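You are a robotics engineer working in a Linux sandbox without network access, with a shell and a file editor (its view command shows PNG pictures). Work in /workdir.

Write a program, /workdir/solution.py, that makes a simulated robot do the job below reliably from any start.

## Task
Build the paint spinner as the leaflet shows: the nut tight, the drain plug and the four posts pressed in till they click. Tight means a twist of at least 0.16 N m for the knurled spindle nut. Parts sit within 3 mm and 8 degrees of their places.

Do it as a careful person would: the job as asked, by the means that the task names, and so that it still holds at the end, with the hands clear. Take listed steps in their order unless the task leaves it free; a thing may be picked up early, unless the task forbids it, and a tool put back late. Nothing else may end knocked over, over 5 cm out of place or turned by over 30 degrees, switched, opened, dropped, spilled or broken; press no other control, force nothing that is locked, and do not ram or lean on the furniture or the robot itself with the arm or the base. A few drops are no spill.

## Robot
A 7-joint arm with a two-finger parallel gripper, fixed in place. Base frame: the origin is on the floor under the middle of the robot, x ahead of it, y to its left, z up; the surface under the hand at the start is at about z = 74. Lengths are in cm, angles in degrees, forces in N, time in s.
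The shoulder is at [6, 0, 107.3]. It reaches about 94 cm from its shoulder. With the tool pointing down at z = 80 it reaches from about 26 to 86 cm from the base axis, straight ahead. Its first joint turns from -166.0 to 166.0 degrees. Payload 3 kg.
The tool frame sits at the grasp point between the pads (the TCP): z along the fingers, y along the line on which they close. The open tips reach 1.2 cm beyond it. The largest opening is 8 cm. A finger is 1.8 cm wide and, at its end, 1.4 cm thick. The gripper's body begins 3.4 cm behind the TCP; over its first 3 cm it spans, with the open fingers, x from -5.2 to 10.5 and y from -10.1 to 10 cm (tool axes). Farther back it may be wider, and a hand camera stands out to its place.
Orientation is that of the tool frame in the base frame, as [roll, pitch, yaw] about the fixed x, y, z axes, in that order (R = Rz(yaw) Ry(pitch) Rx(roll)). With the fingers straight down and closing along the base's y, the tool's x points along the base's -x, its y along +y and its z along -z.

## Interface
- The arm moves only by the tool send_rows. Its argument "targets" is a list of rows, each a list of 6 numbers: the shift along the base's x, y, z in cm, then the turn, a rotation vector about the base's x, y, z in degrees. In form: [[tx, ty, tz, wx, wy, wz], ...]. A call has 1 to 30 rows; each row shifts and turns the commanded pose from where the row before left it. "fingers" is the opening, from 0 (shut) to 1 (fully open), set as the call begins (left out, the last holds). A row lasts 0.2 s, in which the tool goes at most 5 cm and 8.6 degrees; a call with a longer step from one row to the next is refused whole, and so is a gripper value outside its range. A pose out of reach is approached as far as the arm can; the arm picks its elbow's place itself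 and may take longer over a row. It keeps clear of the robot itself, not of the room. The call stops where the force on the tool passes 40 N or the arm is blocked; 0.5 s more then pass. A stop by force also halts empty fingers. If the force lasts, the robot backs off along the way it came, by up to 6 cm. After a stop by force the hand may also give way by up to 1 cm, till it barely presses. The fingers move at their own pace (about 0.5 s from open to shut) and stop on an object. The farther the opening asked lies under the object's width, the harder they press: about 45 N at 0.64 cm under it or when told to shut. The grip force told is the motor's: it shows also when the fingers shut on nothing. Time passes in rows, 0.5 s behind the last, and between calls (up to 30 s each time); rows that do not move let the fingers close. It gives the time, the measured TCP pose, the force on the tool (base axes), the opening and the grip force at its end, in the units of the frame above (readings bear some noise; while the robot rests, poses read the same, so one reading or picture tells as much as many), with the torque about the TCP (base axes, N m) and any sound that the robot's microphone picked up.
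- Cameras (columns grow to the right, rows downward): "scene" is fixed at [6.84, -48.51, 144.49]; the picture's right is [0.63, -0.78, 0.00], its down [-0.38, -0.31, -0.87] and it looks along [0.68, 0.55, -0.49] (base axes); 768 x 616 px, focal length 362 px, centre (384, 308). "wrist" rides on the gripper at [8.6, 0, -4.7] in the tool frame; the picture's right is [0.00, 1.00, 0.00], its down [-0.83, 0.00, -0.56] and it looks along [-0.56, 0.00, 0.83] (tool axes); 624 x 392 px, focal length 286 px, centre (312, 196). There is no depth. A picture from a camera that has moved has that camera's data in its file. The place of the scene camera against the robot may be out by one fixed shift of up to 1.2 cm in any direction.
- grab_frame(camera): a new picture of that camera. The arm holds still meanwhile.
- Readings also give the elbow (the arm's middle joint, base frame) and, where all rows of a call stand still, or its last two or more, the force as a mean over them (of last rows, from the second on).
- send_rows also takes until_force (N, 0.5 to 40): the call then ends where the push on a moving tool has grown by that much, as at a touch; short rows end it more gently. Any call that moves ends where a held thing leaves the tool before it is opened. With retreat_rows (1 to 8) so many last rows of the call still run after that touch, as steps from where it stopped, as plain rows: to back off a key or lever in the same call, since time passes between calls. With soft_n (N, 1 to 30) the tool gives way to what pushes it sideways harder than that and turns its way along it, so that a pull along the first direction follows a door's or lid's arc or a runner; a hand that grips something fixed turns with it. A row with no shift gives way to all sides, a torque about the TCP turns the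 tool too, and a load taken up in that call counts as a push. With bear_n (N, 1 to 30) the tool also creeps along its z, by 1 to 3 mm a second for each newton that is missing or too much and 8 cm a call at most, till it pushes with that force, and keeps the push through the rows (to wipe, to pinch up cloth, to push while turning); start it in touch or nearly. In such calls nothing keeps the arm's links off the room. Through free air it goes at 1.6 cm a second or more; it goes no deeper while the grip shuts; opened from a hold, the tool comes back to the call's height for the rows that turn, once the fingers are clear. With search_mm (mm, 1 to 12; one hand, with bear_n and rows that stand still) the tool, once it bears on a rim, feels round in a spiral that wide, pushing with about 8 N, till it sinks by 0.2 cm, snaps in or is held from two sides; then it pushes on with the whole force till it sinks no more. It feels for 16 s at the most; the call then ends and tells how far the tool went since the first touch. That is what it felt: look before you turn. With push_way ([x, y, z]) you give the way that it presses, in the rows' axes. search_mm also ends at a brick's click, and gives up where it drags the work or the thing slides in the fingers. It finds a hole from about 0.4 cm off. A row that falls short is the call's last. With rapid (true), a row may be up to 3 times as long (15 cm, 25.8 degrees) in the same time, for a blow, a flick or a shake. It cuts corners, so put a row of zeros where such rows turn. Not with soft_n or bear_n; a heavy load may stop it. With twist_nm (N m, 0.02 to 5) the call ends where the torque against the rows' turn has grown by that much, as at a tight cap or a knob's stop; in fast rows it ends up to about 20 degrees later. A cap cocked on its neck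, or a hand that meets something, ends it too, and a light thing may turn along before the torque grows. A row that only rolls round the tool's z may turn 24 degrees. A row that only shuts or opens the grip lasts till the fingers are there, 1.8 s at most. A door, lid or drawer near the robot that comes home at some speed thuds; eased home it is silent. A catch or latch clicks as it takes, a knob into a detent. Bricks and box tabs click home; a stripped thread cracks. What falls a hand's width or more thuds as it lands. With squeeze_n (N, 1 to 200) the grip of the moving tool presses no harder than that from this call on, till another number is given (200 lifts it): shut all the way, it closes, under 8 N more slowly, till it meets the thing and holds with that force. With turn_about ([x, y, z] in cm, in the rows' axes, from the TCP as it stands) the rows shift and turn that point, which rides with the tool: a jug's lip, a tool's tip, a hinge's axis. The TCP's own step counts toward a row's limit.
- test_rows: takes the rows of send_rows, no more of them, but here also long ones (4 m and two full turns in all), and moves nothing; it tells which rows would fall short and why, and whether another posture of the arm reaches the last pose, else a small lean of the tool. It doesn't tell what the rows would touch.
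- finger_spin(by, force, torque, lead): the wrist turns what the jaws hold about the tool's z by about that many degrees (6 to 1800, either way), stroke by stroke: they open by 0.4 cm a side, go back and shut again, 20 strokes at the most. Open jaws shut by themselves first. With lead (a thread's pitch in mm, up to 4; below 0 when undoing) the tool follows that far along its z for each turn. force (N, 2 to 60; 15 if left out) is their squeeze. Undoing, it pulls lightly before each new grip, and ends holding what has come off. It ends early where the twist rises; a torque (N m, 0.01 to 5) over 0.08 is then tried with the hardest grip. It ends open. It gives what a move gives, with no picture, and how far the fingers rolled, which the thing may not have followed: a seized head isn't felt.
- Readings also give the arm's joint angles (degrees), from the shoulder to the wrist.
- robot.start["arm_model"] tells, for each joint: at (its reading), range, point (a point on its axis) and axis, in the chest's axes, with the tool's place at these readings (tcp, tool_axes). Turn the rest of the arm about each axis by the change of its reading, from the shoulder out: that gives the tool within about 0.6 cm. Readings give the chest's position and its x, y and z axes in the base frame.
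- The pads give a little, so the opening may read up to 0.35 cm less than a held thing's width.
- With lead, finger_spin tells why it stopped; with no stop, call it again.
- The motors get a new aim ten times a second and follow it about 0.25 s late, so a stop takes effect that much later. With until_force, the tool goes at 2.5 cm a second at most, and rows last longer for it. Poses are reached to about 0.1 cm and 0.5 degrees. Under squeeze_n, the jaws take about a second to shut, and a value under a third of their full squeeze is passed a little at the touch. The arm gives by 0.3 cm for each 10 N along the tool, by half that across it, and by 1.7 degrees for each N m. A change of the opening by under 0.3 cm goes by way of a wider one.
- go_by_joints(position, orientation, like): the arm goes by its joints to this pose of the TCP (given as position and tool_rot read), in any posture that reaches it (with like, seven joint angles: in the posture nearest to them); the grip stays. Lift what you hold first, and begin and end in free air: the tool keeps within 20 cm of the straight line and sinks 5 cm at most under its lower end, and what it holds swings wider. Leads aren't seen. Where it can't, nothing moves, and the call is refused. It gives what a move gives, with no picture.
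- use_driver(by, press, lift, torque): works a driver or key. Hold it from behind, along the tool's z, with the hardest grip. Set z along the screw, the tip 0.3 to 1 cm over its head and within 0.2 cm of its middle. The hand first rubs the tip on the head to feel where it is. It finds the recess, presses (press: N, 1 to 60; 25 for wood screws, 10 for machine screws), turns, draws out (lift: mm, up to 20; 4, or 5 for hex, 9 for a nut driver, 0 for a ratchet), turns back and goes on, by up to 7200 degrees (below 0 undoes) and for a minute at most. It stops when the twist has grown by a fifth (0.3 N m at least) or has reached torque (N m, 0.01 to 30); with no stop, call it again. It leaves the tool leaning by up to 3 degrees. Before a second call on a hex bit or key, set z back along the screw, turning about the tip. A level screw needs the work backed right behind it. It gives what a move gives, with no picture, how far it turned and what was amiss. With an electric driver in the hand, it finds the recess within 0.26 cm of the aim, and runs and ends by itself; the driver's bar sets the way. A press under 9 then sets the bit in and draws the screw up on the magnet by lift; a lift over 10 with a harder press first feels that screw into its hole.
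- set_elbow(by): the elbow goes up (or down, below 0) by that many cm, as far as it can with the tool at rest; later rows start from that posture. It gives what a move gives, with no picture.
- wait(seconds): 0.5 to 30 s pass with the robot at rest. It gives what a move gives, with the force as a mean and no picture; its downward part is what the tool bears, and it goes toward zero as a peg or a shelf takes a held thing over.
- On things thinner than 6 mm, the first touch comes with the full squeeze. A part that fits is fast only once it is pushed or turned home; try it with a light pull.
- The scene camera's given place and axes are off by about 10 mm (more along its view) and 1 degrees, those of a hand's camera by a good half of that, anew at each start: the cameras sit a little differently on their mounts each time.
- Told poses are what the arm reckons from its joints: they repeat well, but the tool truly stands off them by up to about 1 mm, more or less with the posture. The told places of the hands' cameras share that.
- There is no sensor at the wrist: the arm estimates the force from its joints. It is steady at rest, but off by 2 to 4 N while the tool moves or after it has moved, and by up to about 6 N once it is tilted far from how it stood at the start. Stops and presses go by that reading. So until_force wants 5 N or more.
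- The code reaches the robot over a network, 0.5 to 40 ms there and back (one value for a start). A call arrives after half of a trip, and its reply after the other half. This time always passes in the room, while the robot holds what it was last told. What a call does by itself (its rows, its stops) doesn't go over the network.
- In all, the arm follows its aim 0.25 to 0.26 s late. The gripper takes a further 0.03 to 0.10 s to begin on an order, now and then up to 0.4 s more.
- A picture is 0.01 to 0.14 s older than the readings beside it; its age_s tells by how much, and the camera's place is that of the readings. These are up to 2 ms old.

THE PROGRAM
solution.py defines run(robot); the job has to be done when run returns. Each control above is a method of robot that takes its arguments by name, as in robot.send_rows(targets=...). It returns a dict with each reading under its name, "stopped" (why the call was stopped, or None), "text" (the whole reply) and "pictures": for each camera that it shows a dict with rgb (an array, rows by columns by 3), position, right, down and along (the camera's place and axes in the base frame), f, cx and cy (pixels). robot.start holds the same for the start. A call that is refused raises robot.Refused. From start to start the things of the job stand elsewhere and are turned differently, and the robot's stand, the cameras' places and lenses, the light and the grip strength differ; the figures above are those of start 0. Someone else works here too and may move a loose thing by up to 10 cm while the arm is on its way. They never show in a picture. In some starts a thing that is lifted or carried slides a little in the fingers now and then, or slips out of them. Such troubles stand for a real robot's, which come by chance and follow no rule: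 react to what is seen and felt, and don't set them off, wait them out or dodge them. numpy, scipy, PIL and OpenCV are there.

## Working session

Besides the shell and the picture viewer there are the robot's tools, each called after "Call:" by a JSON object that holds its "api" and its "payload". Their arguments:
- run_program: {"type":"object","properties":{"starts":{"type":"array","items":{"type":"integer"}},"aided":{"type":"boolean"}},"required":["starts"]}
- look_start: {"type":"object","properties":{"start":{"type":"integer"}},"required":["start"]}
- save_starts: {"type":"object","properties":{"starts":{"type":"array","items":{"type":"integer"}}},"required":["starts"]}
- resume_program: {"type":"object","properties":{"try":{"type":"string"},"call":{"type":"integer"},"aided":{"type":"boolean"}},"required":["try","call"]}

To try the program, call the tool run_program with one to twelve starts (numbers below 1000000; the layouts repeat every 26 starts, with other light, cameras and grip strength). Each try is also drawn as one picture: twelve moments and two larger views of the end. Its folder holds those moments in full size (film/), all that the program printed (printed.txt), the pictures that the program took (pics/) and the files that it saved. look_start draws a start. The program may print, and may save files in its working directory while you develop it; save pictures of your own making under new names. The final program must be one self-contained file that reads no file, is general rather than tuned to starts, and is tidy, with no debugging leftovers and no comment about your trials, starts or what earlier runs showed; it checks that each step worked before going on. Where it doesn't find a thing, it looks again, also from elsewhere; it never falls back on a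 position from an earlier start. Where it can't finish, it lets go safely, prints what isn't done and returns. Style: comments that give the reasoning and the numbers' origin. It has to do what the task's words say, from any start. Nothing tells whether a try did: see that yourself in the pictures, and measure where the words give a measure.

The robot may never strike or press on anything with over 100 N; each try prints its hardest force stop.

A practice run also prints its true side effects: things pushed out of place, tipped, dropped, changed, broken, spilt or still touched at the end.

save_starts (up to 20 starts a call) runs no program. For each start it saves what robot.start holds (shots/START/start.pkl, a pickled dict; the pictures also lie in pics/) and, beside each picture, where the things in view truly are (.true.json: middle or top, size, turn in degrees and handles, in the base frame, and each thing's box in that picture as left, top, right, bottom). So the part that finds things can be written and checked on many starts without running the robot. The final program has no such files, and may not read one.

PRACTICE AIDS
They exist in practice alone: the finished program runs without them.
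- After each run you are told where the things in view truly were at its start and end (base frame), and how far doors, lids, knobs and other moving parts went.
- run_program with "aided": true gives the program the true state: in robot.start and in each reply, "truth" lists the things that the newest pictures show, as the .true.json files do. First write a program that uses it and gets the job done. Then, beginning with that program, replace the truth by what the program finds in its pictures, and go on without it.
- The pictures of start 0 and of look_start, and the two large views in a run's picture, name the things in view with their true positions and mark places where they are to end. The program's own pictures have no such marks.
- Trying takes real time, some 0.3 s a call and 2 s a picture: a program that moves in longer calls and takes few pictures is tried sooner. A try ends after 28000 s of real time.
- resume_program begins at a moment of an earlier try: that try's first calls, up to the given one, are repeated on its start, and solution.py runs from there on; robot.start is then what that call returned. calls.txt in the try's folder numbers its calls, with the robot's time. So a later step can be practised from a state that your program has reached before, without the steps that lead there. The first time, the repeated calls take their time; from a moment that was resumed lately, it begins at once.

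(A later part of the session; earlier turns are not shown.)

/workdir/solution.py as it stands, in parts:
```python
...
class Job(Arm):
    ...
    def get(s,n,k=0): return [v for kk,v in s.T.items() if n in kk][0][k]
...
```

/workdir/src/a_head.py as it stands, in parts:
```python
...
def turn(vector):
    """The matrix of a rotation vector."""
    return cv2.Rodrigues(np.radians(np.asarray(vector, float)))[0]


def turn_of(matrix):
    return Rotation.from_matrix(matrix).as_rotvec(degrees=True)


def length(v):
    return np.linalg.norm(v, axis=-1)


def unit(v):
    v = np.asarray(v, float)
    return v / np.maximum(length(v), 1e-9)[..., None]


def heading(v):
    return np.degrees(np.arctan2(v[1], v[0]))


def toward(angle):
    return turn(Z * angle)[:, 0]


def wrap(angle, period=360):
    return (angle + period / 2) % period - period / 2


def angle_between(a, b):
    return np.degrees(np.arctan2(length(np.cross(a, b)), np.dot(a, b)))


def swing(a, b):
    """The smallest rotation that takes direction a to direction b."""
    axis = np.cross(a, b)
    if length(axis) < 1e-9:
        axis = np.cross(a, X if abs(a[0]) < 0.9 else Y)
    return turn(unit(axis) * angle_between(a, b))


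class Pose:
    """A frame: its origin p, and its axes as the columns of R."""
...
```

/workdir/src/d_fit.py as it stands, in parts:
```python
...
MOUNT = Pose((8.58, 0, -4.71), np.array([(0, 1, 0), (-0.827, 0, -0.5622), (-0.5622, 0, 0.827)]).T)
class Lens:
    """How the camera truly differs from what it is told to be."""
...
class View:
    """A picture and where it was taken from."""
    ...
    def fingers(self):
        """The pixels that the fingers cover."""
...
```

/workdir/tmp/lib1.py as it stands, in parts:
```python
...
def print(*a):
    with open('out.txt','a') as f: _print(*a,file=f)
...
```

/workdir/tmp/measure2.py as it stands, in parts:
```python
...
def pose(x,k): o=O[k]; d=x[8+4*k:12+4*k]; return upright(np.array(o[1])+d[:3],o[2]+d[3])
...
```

```bash
cd /workdir; grep -v "^STOP.*as was asked" $(ls -d runs/* | tail -1)/out.txt; python -c "
import cv2,glob
f=sorted(glob.glob('runs/*/film.png'))[-1]; i=cv2.imread(f); print(i.shape); cv2.imwrite('tmp/a.png',cv2.resize(i,None,fx=.8,fy=.8,interpolation=cv2.INTER_AREA))"
```

```text
camdown 10 h 1.33 up in tool [-0.175 -0.003 -0.984] F [0.8, -1.6, 0.8] T [0.04, 0.14, 0.1] [20.1, 33.4, 8.6, 132.0, -35.6, 6.0, 26.9]
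camdown 20 h 1.43 up in tool [-0.345  0.002 -0.938] F [1.5, -0.3, 0.8] T [-0.01, 0.11, 0.2] [38.0, 35.0, -10.4, 135.6, -36.0, -12.9, 32.2]
camdown 25 h 1.46 up in tool [-0.423 -0.002 -0.906] F [0.6, -0.4, -0.9] T [-0.12, -0.05, 0.17] [48.0, 38.1, -20.5, 136.6, -35.4, -22.3, 35.5]
STOP stopped in row 19: the force on the tool passed its limit at 40 N (the readings are from after the stop); the commanded pose is now the measured one
camdown 30 h 1.49 up in tool [-0.495  0.006 -0.869] F [2.1, -1.3, 0.9] T [-0.09, 0.21, 0.1] [48.3, 39.7, -18.8, 138.9, -23.7, -29.6, 25.6]
camdown 45 h 17.02 up in tool [-0.703 -0.007 -0.711] F [1.4, 0.0, -1.7] T [-0.03, -0.28, 0.17] [32.1, 15.8, 2.0, 152.3, -0.1, -32.8, -1.4]
camdown 60 h 18.96 up in tool [-0.725  0.005 -0.688] F [1.1, 0.7, -1.3] T [-0.22, -0.16, 0.04] [31.5, 13.2, 2.5, 153.2, -0.8, -32.9, -0.1]
backdown 20 h 1.44 up in tool [ 0.342 -0.002 -0.94 ] F [0.4, -0.3, -0.1] T [0.03, 0.03, 0.15] [24.2, 29.8, 10.0, 129.6, -8.3, 41.3, 6.0]
backdown 30 h 1.48 up in tool [ 0.503 -0.    -0.864] F [0.5, 0.6, 0.7] T [0.03, 0.03, 0.12] [23.7, 34.2, 11.0, 121.2, -7.8, 55.7, 5.6]
backdown 35 h 1.5 up in tool [ 0.575  0.001 -0.818] F [2.1, -0.1, 3.3] T [0.1, 0.22, 0.06] [23.6, 36.7, 11.4, 117.0, -7.8, 62.4, 5.5]
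backdown 40 h 1.48 up in tool [ 0.644 -0.    -0.765] F [-0.1, 0.3, 2.2] T [0.15, -0.12, 0.02] [23.7, 39.5, 11.6, 112.6, -7.6, 69.1, 5.7]
backdown 45 h 1.47 up in tool [ 0.71   0.    -0.705] F [2.3, 0.2, 2.9] T [0.21, -0.03, -0.04] [23.9, 42.7, 11.6, 107.8, -7.5, 75.9, 5.7]
side 10 h 1.58 up in tool [-0.     0.172 -0.985] F [1.4, 0.4, 0.5] T [-0.09, 0.16, 0.19] [19.4, 28.4, 14.3, 138.1, 12.2, 15.0, -14.6]
side 20 h 1.88 up in tool [ 0.005  0.339 -0.941] F [-0.9, 0.6, 1.0] T [-0.19, -0.07, 0.04] [14.6, 28.8, 17.8, 135.8, 31.9, 21.5, -35.0]
side 25 h 2.06 up in tool [ 0.005  0.424 -0.906] F [0.4, -0.3, -0.4] T [0.04, 0.0, 0.2] [12.4, 29.4, 18.7, 134.3, 39.0, 25.8, -42.3]
side 30 h 2.16 up in tool [ 0.002  0.494 -0.869] F [-1.0, -0.8, 1.1] T [0.03, -0.11, 0.27] [11.2, 29.9, 18.6, 133.1, 43.9, 29.9, -47.9]
STOP stopped in row 17: the force on the tool passed its limit at 40 N (the readings are from after the stop); the commanded pose is now the measured one
side 45 h 4.13 up in tool [ 0.005  0.705 -0.71 ] F [0.9, 0.1, -0.3] T [-0.08, 0.0, 0.27] [7.1, 30.4, 16.9, 129.6, 52.7, 46.3, -57.7]
side -25 h 2.05 up in tool [ 0.    -0.427 -0.904] F [1.4, 1.4, 1.2] T [-0.11, 0.27, 0.02] [25.5, 29.3, 13.5, 131.5, -59.9, 37.5, 56.4]
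side -45 h 4.01 up in tool [ 0.002 -0.702 -0.712] F [1.1, -0.3, 1.5] T [0.12, 0.14, -0.05] [30.2, 31.1, 17.4, 127.4, -66.7, 59.7, 65.7]
backdown 45 h 15.4 up in tool [ 0.706  0.001 -0.708] F [0.7, -0.3, -0.4] T [-0.03, -0.09, 0.35] [36.1, 21.4, -1.4, 146.6, -0.6, -32.9, -179.2]
backdown 50 h 18.73 up in tool [ 0.738 -0.001 -0.674] F [-0.1, -0.8, -0.4] T [-0.11, -0.08, 0.18] [33.1, 16.9, 1.5, 148.1, -0.5, -32.6, -180.3]
backdown 60 h 18.82 up in tool [ 0.743 -0.005 -0.669] F [0.8, -0.6, 0.6] T [-0.13, -0.01, 0.26] [32.9, 17.2, 1.6, 147.8, -0.9, -33.0, -179.9]
backdown 70 h 18.91 up in tool [ 0.743 -0.005 -0.669] F [1.0, 0.4, -0.5] T [-0.09, -0.03, 0.16] [32.9, 17.1, 1.6, 147.6, -1.0, -32.8, -179.9]
(1000, 1280, 3)
```

View /workdir/tmp/a.png

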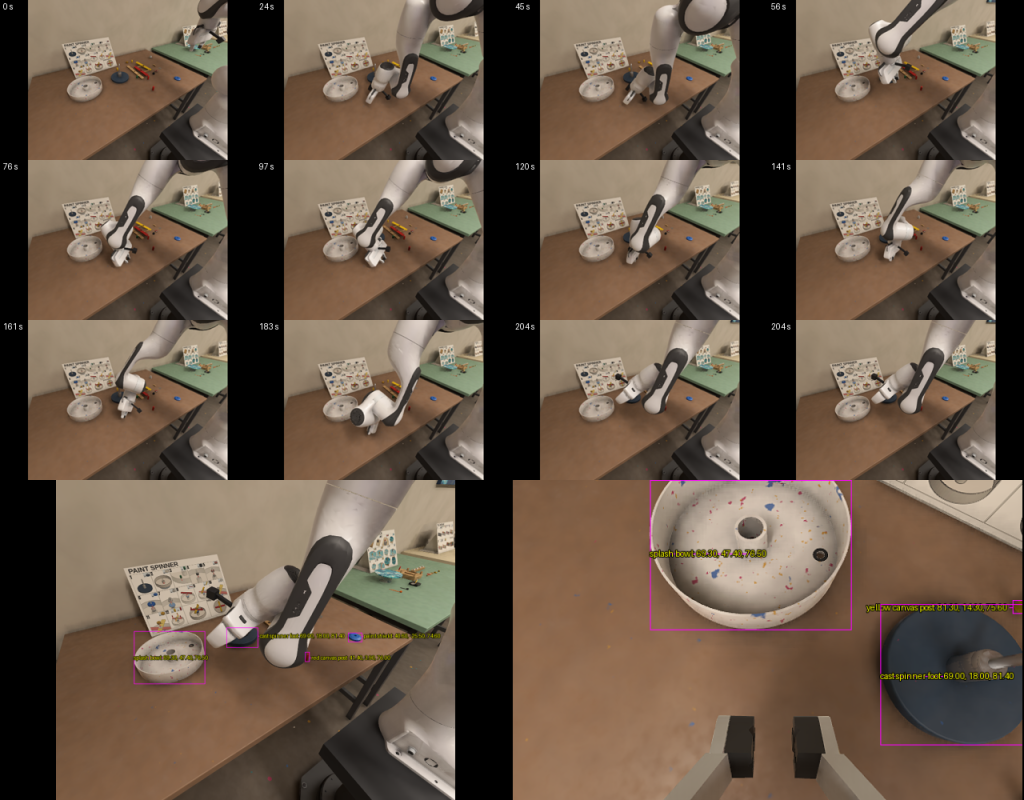

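```bash
cd /workdir
cat > src/f_motion.py <<'E'
# ---------------------------------------------------------------- the arm

# From the arm model: the shoulder, the two links, and the wrist's place behind and beside the TCP.
SHOULDER = np.array([6.0, 0.0, 107.3])
UPPER_ARM, FOREARM, FOREARM_BEND = 32.66, 39.28, 12.1
WRIST_BACK, WRIST_SIDE = 20.7, 8.8
FINGERS_DOWN = np.diag([-1.0, 1.0, -1.0])
FULL_OPENING = 8.0
TIP = 1.17  # how far the fingertips reach beyond the TCP, as felt on the table


def hand_turn(yaw, lean=0.0):
    """Fingers down, the camera looking toward yaw, the tips then swung that way by lean."""
    return turn(Z * yaw) @ turn(-Y * lean) @ FINGERS_DOWN


def bearing_of(point):
    return heading(np.asarray(point)[:2] - SHOULDER[:2])


def range_of(point):
    return length(np.asarray(point)[..., :2] - SHOULDER[:2])


def around(bearing, distance, z):
    return np.r_[SHOULDER[:2], z] + toward(bearing) * distance


def posture(tool):
    """With the elbow up: the wrist's distance from the shoulder, and the last two joints."""
    knuckle = tool.p - WRIST_BACK * tool.axis - SHOULDER
    outward = swing(-Z, tool.axis) @ toward(heading(knuckle))
    angles = np.radians(np.arange(-100, 101, 4))
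    side = np.outer(np.cos(angles), outward) + np.outer(np.sin(angles), np.cross(tool.axis, outward))
    wrist = knuckle - WRIST_SIDE * side
    span = length(wrist)
    cosine = (FOREARM ** 2 + span ** 2 - UPPER_ARM ** 2) / (2 * FOREARM * span)
    slope = np.arcsin(wrist[:, 2] / span) - np.arccos(np.clip(cosine, -1, 1)) - np.radians(FOREARM_BEND)
    forearm = unit(wrist * [1, 1, 0]) * np.cos(slope)[:, None] + np.outer(np.sin(slope), Z)
    # The sixth joint's axis has to be square to the forearm.
    k = np.argmin(abs(np.sum(np.cross(tool.axis, side) * forearm, 1)) + 0.03 * abs(angles))
    sixth = np.degrees(np.arctan2(forearm[k] @ side[k], forearm[k] @ tool.axis))
    seventh = np.degrees(np.arctan2(side[k] @ tool.R[:, 1], -side[k] @ tool.R[:, 0]))
    return span[k], sixth, wrap(seventh + 45) - 45


def reachable(tool):
    """Inside the joints' ranges, with a margin that is wider where the model is less sure."""
    span, sixth, seventh = posture(tool)
    margin = 12 + min(10, angle_between(tool.axis, -Z) / 2)
    return 24 < span < UPPER_ARM + FOREARM - 0.25 and sixth > -22 and abs(seventh + 45) < 164 - margin


def to_polar(tool):
    """Bearing, range, height, lean (2) and roll: the values in which ways are drawn straight.

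    That keeps a way within reach, and the roll on the side that the last joint allows.
    """
    bearing = bearing_of(tool.p)
    local = turn(-Z * bearing) @ tool.R
    lean = swing(-Z, local[:, 2])
    roll = heading(-(lean.T @ local)[:, 0])
    seventh = posture(tool)[2]
    return np.r_[bearing, range_of(tool.p), tool.p[2], turn_of(lean)[:2], wrap(roll + seventh) - seventh]


def from_polar(v):
    return Pose(around(*v[:3]), turn(Z * v[0]) @ turn([v[3], v[4], 0]) @ hand_turn(v[5]))


def sweep(start, goal, step):
    """The poses of a way round the robot, no more than a row apart."""
    a, b = to_polar(start), to_polar(goal)
    d = b - a
    distance = length(np.array([np.radians(d[0]) * max(a[1], b[1]), d[1], d[2]]))
    n = int(max(distance / step, (abs(d[0] + d[5]) + length(d[3:5])) / 7.5)) + 1
    return [from_polar(a + d * (k + 1) / n) for k in range(n)]


def rows_between(a, b, step=4.9):
    change = np.r_[b.p - a.p, turn_of(b.R @ a.R.T)]
    n = int(max(length(change[:3]) / step, length(change[3:]) / 8.5)) + 1
    return [(change / n).tolist()] * n


class Setback(Exception):
    """A step has not worked, and may be tried again."""


class Arm:
    """The robot's controls, with the latest readings and the pose that was last commanded."""

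    def __init__(self, robot):
        self.robot, self.lens, self.heard = robot, Lens(), ""
        self.note(robot.start)
        self.aim = self.pose

    def note(self, reply):
        self.reply = reply
        self.pose = Pose(reply["position"],
                         Rotation.from_euler("xyz", reply["tool_rot"], degrees=True).as_matrix())
        self.opening = reply["grip_width"]
        self.force = np.array(reply.get("mean force", reply["force"]), float)
        self.stopped = reply["stopped"] or ""
        self.heard += " " + str(reply.get("heard", ""))

    def send(self, rows, goal, **options):
        """Runs the rows that lead to the goal; tells whether they ran to their end."""
        for k in range(0, len(rows), 30):
            self.note(self.robot.send_rows(targets=rows[k:k + 30], **options))
            if self.stopped:
                break
        arrived = not self.stopped and self.near(goal, 0.5, 2.5)
        self.aim = goal if arrived else self.pose
        return arrived

    def near(self, goal, distance, angle):
        return length(goal.p - self.pose.p) < distance and length(turn_of(goal.R @ self.pose.R.T)) < angle

    def follow(self, poses, step=4.9, rest=0, **options):
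        rows = [row for a, b in zip([self.aim] + poses, poses) for row in rows_between(a, b, step)]
        return self.send(rows + [[0.0] * 6] * rest, poses[-1], **options)

    def stay(self, rows=2, **options):
        return self.send([[0.0] * 6] * rows, self.aim, **options)

    def open(self, width):
        self.stay(fingers=float(np.clip(width / FULL_OPENING, 0, 1)))

    def look(self):
        return View(self.robot.grab_frame(camera="wrist")["pictures"]["wrist"], self.lens, self.opening)


def viewpoint(point, yaw, lean, distance, ahead=0.0):
    """The tool pose that shows the point at that distance, ahead degrees toward the fingers."""
    R = hand_turn(yaw, lean)
    sight = hand_turn(yaw, lean + ahead) @ MOUNT.axis
    return Pose(np.asarray(point) - sight * distance - R @ MOUNT.p, R)


E
cat > tmp/collect_main.py <<'E'
import json
def run(robot):
    arm=Arm(robot); log=[]; T={}; out=open('out.txt','w')
    def truth(o):
        for t in o.get('truth',[]): T[(t['name'],tuple(np.round(t['centre'][:2])) if 'post' in t['name'] else 0)]=t
    truth(robot.start)
    def go(P,**k):
        ok=arm.follow(sweep(arm.aim,P,4.5),rest=1,**k)
        print(ok,np.round(P.p-arm.pose.p,2),np.round(turn_of(P.R@arm.pose.R.T),1),np.round(posture(P)),arm.reply['joint angles'][-3:],arm.stopped,file=out,flush=True)
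    def snap(tag):
        o=robot.grab_frame(camera='wrist'); c=o['pictures']['wrist']; truth(o)
        log.append(dict(tag=tag,opening=arm.opening,truth=o['truth'],force=arm.reply['finger_force'],position=list(map(float,c['position']))))
    def ring(bs,r,h,lean,w,tag):
        for b in bs:
            R=hand_turn(b,lean); go(Pose(around(b,r,74+h)-R@MOUNT.p,R),fingers=w); snap(tag)
    bs=list(np.arange(-70,111,30))
    if bearing_of(arm.pose.p)>20: bs=bs[::-1]
    ring(bs,27,33,0,0,'r1')
    B=[bearing_of(t['centre']) for t in T.values()]
    lo,hi=min(B)-6,max(B)+3; n=int((hi-lo)/20)+2
    b2=np.linspace(lo,hi,n)
    if bs[-1]>0: b2=b2[::-1]
    ring(b2,62,26,-12,1,'r2')
    ring(((b2[1:]+b2[:-1])/2)[::-1],44,26,-12,1,'r3')
    for t in sorted(T.values(),key=lambda t:bearing_of(t['centre'])*(-1 if bs[-1]>0 else 1)):
        n=t['name']; P=np.array(t['centre']); b=bearing_of(P)
        if n=='leaflet' or 'bowl' in n: continue
        if 'foot' in n:
            for y in (-80,0,80):
                V=viewpoint([*P[:2],86],b+y,0,15); go(Pose([*arm.aim.p[:2],max(93,arm.aim.p[2])],arm.aim.R)); go(V,fingers=1); snap(n)
            continue
        if not(t['tilt']>0 or any(k in n for k in('washer','hub')) or (int(P[0]*10)%4==0)): continue
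        for y in (-50,50):
            d=22 if 'arm' in n else 17
            for lean in (-10,0,10,20):
                V=viewpoint(P,b+y,lean,d)
                if reachable(V): break
            else:
                V=viewpoint(P,b+y*.5,10,d+3)
            foot=[q for q in T.values() if 'foot' in q['name']][0]
            if length(V.p[:2]-foot['centre'][:2])<14 or V.p[2]<81: V.p[2]=max(V.p[2],87 if length(V.p[:2]-foot['centre'][:2])>8 else 91)
            go(Pose([*arm.aim.p[:2],93],arm.aim.R)); go(Pose([*V.p[:2],93],V.R)); go(V,fingers=1); snap(n)
    json.dump(log,open('log.json','w'))
E
cat src/a_head.py src/b_shape.py src/c_parts.py src/d_fit.py src/f_motion.py tmp/collect_main.py > solution.py
python - <<'E'
exec(open('/workdir/solution.py').read())
for P,R in (((50,30,75.4),hand_turn(35,20)),((43,26,75.5),hand_turn(35,-45)),((45,28,76),turn(Z*35)@turn(X*25)@FINGERS_DOWN),((45,28,78),turn(Z*35)@turn(X*-45)@FINGERS_DOWN),((52,32,89.4),hand_turn(215,-45)),((92.6,8.73,95.36),hand_turn(0,20))):
    T=Pose(P,R); print(posture(T),to_polar(T).round(1),abs(from_polar(to_polar(T)).R-R).max())
E
```

```text
(np.float64(40.93620556526702), np.float64(-12.280563508025349), np.float64(-0.8224605772163329)) [ 34.3  53.3  75.4   0.2 -20.    0.7] 1.1102230246251565e-16
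(np.float64(54.740627137845166), np.float64(75.22793530745182), np.float64(0.07238696636585473)) [35.1 45.2 75.5  0.1 45.  -0.1] 2.220446049250313e-16
(np.float64(43.461379042894194), np.float64(31.65993925051475), np.float64(-49.67149803126796)) [35.7 48.  76.  25.  -0.3 -0.7] 2.220446049250313e-16
(np.float64(45.81685176171572), np.float64(53.26032497717542), np.float64(61.57304612682435)) [ 35.7  48.   78.  -45.    0.5  -0.7] 3.3306690738754696e-16
(np.float64(36.43254843507287), np.float64(-33.12972980991532), np.float64(-180.2375651820928)) [ 3.480e+01  5.600e+01  8.940e+01  1.000e-01 -4.500e+01  1.802e+02] 3.885780586188048e-16
(np.float64(71.86463596579524), np.float64(59.24358169331183), np.float64(6.2650391078393)) [  5.8  87.   95.4  -2.  -19.9  -5.8] 1.9241383898400704e-16
```

Call:
{"api": "run_program", "payload": {"starts": [24,13,16], "aided": true}}

```text
start 24: the program ran to its end; ended at 120 s after 89 calls; force stops 0; side effects: none; picture: runs/013_start24/film.png
truly, at the start (base frame, cm): splash bowl middle [56.4, 59.6, 76.5], turned 120.0 degrees; spacer sleeve middle [82.2, -10.3, 74.7], turned 91.0 degrees; ball bearing middle [44.8, 0.2, 74.5], turned -149.0 degrees; paint shield middle [53.8, -10.8, 74.6], turned 157.0 degrees; spinner hub middle [71.9, -3.2, 75.6], turned -103.0 degrees; wide washer middle [74.4, -12.2, 74.1], turned -109.0 degrees; red spinner arm middle [69.2, 10.1, 75.8], turned 3.0 degrees; yellow spinner arm middle [69.5, 4.0, 75.8], turned -8.0 degrees; drain plug middle [53.4, 10.6, 75.3], turned -143.0 degrees; red canvas post middle [46.8, 27.0, 76.0], turned 128.0 degrees; red canvas post middle [52.4, 26.9, 76.0], turned -16.0 degrees; yellow canvas post middle [43.1, 27.3, 75.6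], turned -83.0 degrees; yellow canvas post middle [81.3, 11.8, 75.6], turned 67.0 degrees; knurled spindle nut middle [82.7, -2.2, 74.7], turned -53.0 degrees
truly, at the end (base frame, cm): splash bowl middle [56.4, 59.6, 76.5], turned 120.0 degrees; spacer sleeve middle [82.2, -10.3, 74.7], turned 91.0 degrees; ball bearing middle [44.8, 0.2, 74.5], turned -149.0 degrees; spinner hub middle [71.9, -3.2, 75.6], turned -103.0 degrees; wide washer middle [74.4, -12.2, 74.1], turned -109.0 degrees; red spinner arm middle [69.2, 10.1, 75.8], turned 3.0 degrees; yellow spinner arm middle [69.5, 4.0, 75.8], turned -8.0 degrees; red canvas post middle [46.8, 27.0, 76.0], turned 128.0 degrees; red canvas post middle [52.4, 26.9, 76.0], turned -16.0 degrees; yellow canvas post middle [43.1, 27.3, 75.6], turned -83.0 degrees; yellow canvas post middle [81.3, 11.8, 75.6], turned 67.0 degrees; knurled spindle nut middle [82.7, -2.2, 74.7], turned -53.0 degrees; cast spinner foot middle [69.0, 33.0, 81.4], turned -90.0 degrees

start 13: the program ran to its end; ended at 55 s after 57 calls; force stops 0; side effects: none; picture: runs/013_start13/film.png
truly, at the start (base frame, cm): splash bowl middle [17.6, 77.4, 76.5], turned 109.0 degrees; spacer sleeve middle [67.5, 48.0, 74.7], turned 57.0 degrees; ball bearing middle [60.9, 20.9, 74.5], turned -22.0 degrees; paint shield middle [78.6, 18.1, 74.6], turned 167.0 degrees; spinner hub middle [31.5, 38.5, 75.6], turned -92.0 degrees; wide washer middle [78.0, 32.6, 74.1], turned -63.0 degrees; red spinner arm middle [60.9, 48.3, 75.8], turned 49.0 degrees; yellow spinner arm middle [72.2, 44.3, 74.4], turned 38.0 degrees; drain plug middle [71.0, 51.8, 75.3], turned 44.0 degrees; red canvas post middle [64.9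, 26.5, 76.0], turned 162.0 degrees; red canvas post middle [52.5, 53.4, 76.0], turned 55.0 degrees; yellow canvas post middle [55.5, 27.1, 75.6], turned 38.0 degrees; yellow canvas post middle [72.1, 36.0, 75.6], turned -177.0 degrees; knurled spindle nut middle [54.1, 32.5, 74.7], turned -79.0 degrees
truly, at the end (base frame, cm): splash bowl middle [17.6, 77.4, 76.5], turned 109.0 degrees; spacer sleeve middle [67.5, 48.0, 74.7], turned 57.0 degrees; ball bearing middle [60.9, 20.9, 74.5], turned -22.0 degrees; paint shield middle [78.6, 18.1, 74.6], turned 167.0 degrees; spinner hub middle [31.5, 38.5, 75.6], turned -92.0 degrees; wide washer middle [78.0, 32.6, 74.1], turned -63.0 degrees; red spinner arm middle [60.9, 48.3, 75.8], turned 49.0 degrees; yellow spinner arm middle [72.2, 44.3, 74.4], turned 38.0 degrees; drain plug middle [71.0, 51.8, 75.3], turned 44.0 degrees; red canvas post middle [64.9, 26.5, 76.0], turned 162.0 degrees; red canvas post middle [52.5, 53.4, 76.0], turned 55.0 degrees; yellow canvas post middle [55.5, 27.1, 75.6], turned 38.0 degrees; yellow canvas post middle [72.1, 36.0, 75.6], turned -177.0 degrees; knurled spindle nut middle [54.1, 32.5, 74.7], turned -79.0 degrees; cast spinner foot middle [43.1, 61.5, 81.4], turned -45.0 degrees; leaflet middle [57.0, 82.5, 87.3], turned -46.0 degrees

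start 16: the program ran to its end; ended at 128 s after 90 calls; force stops 0; side effects: none; picture: runs/013_start16/film.png
truly, at the start (base frame, cm): splash bowl middle [79.0, -12.0, 76.5], turned -56.0 degrees; spacer sleeve middle [48.4, -27.6, 74.7], turned 65.0 degrees; ball bearing middle [42.2, -67.3, 74.5], turned 171.0 degrees; paint shield middle [31.3, -42.2, 74.6], turned -35.0 degrees; spinner hub middle [67.7, -49.0, 75.6], turned -171.0 degrees; red spinner arm middle [44.3, -52.0, 75.8], turned -42.0 degrees; yellow spinner arm middle [41.5, -56.8, 75.8], turned -45.0 degrees; drain plug middle [22.9, -61.3, 75.3], turned 134.0 degrees; red canvas post middle [49.0, -51.6, 75.3], turned -27.0 degrees; red canvas post middle [45.6, -23.2, 76.0], turned -77.0 degrees; yellow canvas post middle [49.6, -32.4, 75.6], turned -171.0 degrees; yellow canvas post middle [55.9, -61.1, 75.6], turned -61.0 degrees; knurled spindle nut middle [36.6, -71.5, 74.7], turned 95.0 degrees; cast spinner foot middle [61.5, -36.1, 81.4], turned -135.0 degrees
truly, at the end (base frame, cm): splash bowl middle [79.0, -12.0, 76.5], turned -56.0 degrees; spacer sleeve middle [48.4, -27.6, 74.7], turned 65.0 degrees; ball bearing middle [42.2, -67.3, 74.5], turned 171.0 degrees; paint shield middle [31.3, -42.2, 74.6], turned -35.0 degrees; spinner hub middle [67.7, -49.0, 75.6], turned -171.0 degrees; wide washer middle [26.3, -56.2, 74.1], turned -144.0 degrees; red spinner arm middle [44.3, -52.0, 75.8], turned -42.0 degrees; yellow spinner arm middle [41.5, -56.8, 75.8], turned -45.0 degrees; drain plug middle [22.9, -61.3, 75.3], turned 134.0 degrees; red canvas post middle [49.0, -51.6, 75.3], turned -27.0 degrees; red canvas post middle [45.6, -23.2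, 76.0], turned -77.0 degrees; yellow canvas post middle [49.6, -32.4, 75.6], turned -171.0 degrees; knurled spindle nut middle [36.6, -71.5, 74.7], turned 95.0 degrees; cast spinner foot middle [61.5, -36.1, 81.4], turned -135.0 degrees
```

```bash
cd /workdir; for d in $(ls -d runs/* | tail -3); do echo $d; grep -c True $d/out.txt; grep False $d/out.txt; done; head -22 $(ls -d runs/* | tail -1)/out.txt | tail -12
```

```text
runs/013_start13
23
False [-13.64  18.65   0.03] [-0.   0.2 19.3] [66. 75.  0.] [-73.2, 101.6, 29.0] 
False [-3.217e+01  3.088e+01 -1.000e-02] [-0.6  0.3 37.6] [66. 75.  0.] [-77.7, 104.0, 29.8] 
False [-5.430e+01  3.671e+01 -5.000e-02] [-0.6  0.2 56.7] [66. 75.  0.] [-75.2, 102.5, 29.8] 
False [-4.609e+01  1.602e+01 -4.000e-02] [-0.5  0.3 45.6] [48. 57.  0.] [-71.6, 100.0, 30.2] 
False [ 2.96  2.95 -0.01] [ 0.6 -1.5 -6. ] [70. 71. 51.] [-77.4, 91.1, 69.8] 
False [ 2.89  2.88 -9.11] [ 0.5 -1.4 -6. ] [70. 62. 51.] [-84.4, 94.4, 70.2] 
False [3.46 1.68 0.02] [ 1.6 -0.6 92.3] [ 70.  71. -51.] [-84.1, 94.7, 68.5] 
False [ 3.29  1.71 -9.21] [ 1.2 -0.6 89. ] [ 70.  62. -51.] [-84.3, 94.2, 64.9] 
False [ 8.41 16.62  0.46] [  7.2  -3.9 -93.5] [63. 59. 80.] [-69.4, 84.4, 29.2] 
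False [ 8.39 16.84  0.49] [  7.2   1.5 -13.7] [64. 59.  0.] [-69.5, 84.4, 29.2] 
False [ 8.08 16.77  0.48] [ 4.8  6.  66.2] [ 63.  59. -80.] [-71.0, 86.2, 29.5] 
runs/013_start16
58
runs/013_start24
56
False [-5.14  8.72  0.05] [-0.1  0.3  8.1] [66. 75.  0.] [-75.3, 102.9, 28.7] 
False [-1.999e+01  2.427e+01 -2.000e-02] [-0.1  0.2 26.1] [66. 75.  0.] [-76.7, 103.9, 29.1] 
False [-5.14  8.72  0.05] [-0.1  0.3  8.1] [66. 75.  0.] [-75.3, 102.9, 28.7] 
False [-1.999e+01  2.427e+01 -2.000e-02] [-0.1  0.2 26.1] [66. 75.  0.] [-76.7, 103.9, 29.1] 
True [ 0.02  0.   -0.  ] [-0.2  0.1  0.2] [48. 57.  0.] [-69.9, 97.9, 45.3] 
True [ 0.   -0.04 -0.02] [ 0.  -0.3  0.3] [48. 57.  0.] [-70.1, 98.9, 45.4] 
True [ 0.07 -0.05 -0.  ] [ 0.  -0.2  0.2] [48. 57.  0.] [-70.8, 99.6, 45.7] 
True [ 0.05 -0.04 -0.02] [-0.4 -0.   0.1] [48. 57.  0.] [-71.3, 100.1, 45.7] 
True [ 0.06 -0.01 -0.02] [-0.3 -0.   0.1] [48. 57.  0.] [-71.7, 99.6, 45.6] 
True [ 0.04 -0.09  0.  ] [-0.   0.1  0.2] [64. 67. 43.] [-71.4, 92.6, 78.5] 
True [ 0.03 -0.08 -0.02] [-0.   0.1  0.1] [64. 58. 43.] [-73.4, 83.8, 77.6] 
True [ 0.07 -0.06 -0.03] [-0.1  0.2  0.1] [64. 67. 43.] [-67.7, 90.2, 77.8] 
True [ 0.03 -0.03  0.04] [-0.  -0.3  0. ] [ 64.  67. -43.] [-79.1, 98.4, -17.8] 
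True [ 0.03 -0.05 -0.  ] [ 0.  -0.4  0. ] [ 64.  58. -43.] [-84.3, 91.9, -16.5] 
```

```bash
cd /workdir && ls . src tmp runs && wc -l src/*
```

```text
.:
pics
runs
shots
solution.py
src
start0
tmp

runs:
003_start2
004_start2
005_start17
006_start17
007_start17
008_start17
009_start17
010_start17
011_start17
012_start23
013_start13
013_start16
013_start24

src:
a_head.py
b_shape.py
c_parts.py
d_fit.py
f_motion.py

tmp:
a.png
b.png
c.png
collect_main.py
dev.py
geo.py
lens2.pkl
lens2b.pkl
lib0.py
lib1.py
maps.py
measure.py
measure2.py
sheet.py
truth.py
   99 src/a_head.py
  123 src/b_shape.py
   48 src/c_parts.py
  132 src/d_fit.py
  140 src/f_motion.py
  542 total
```

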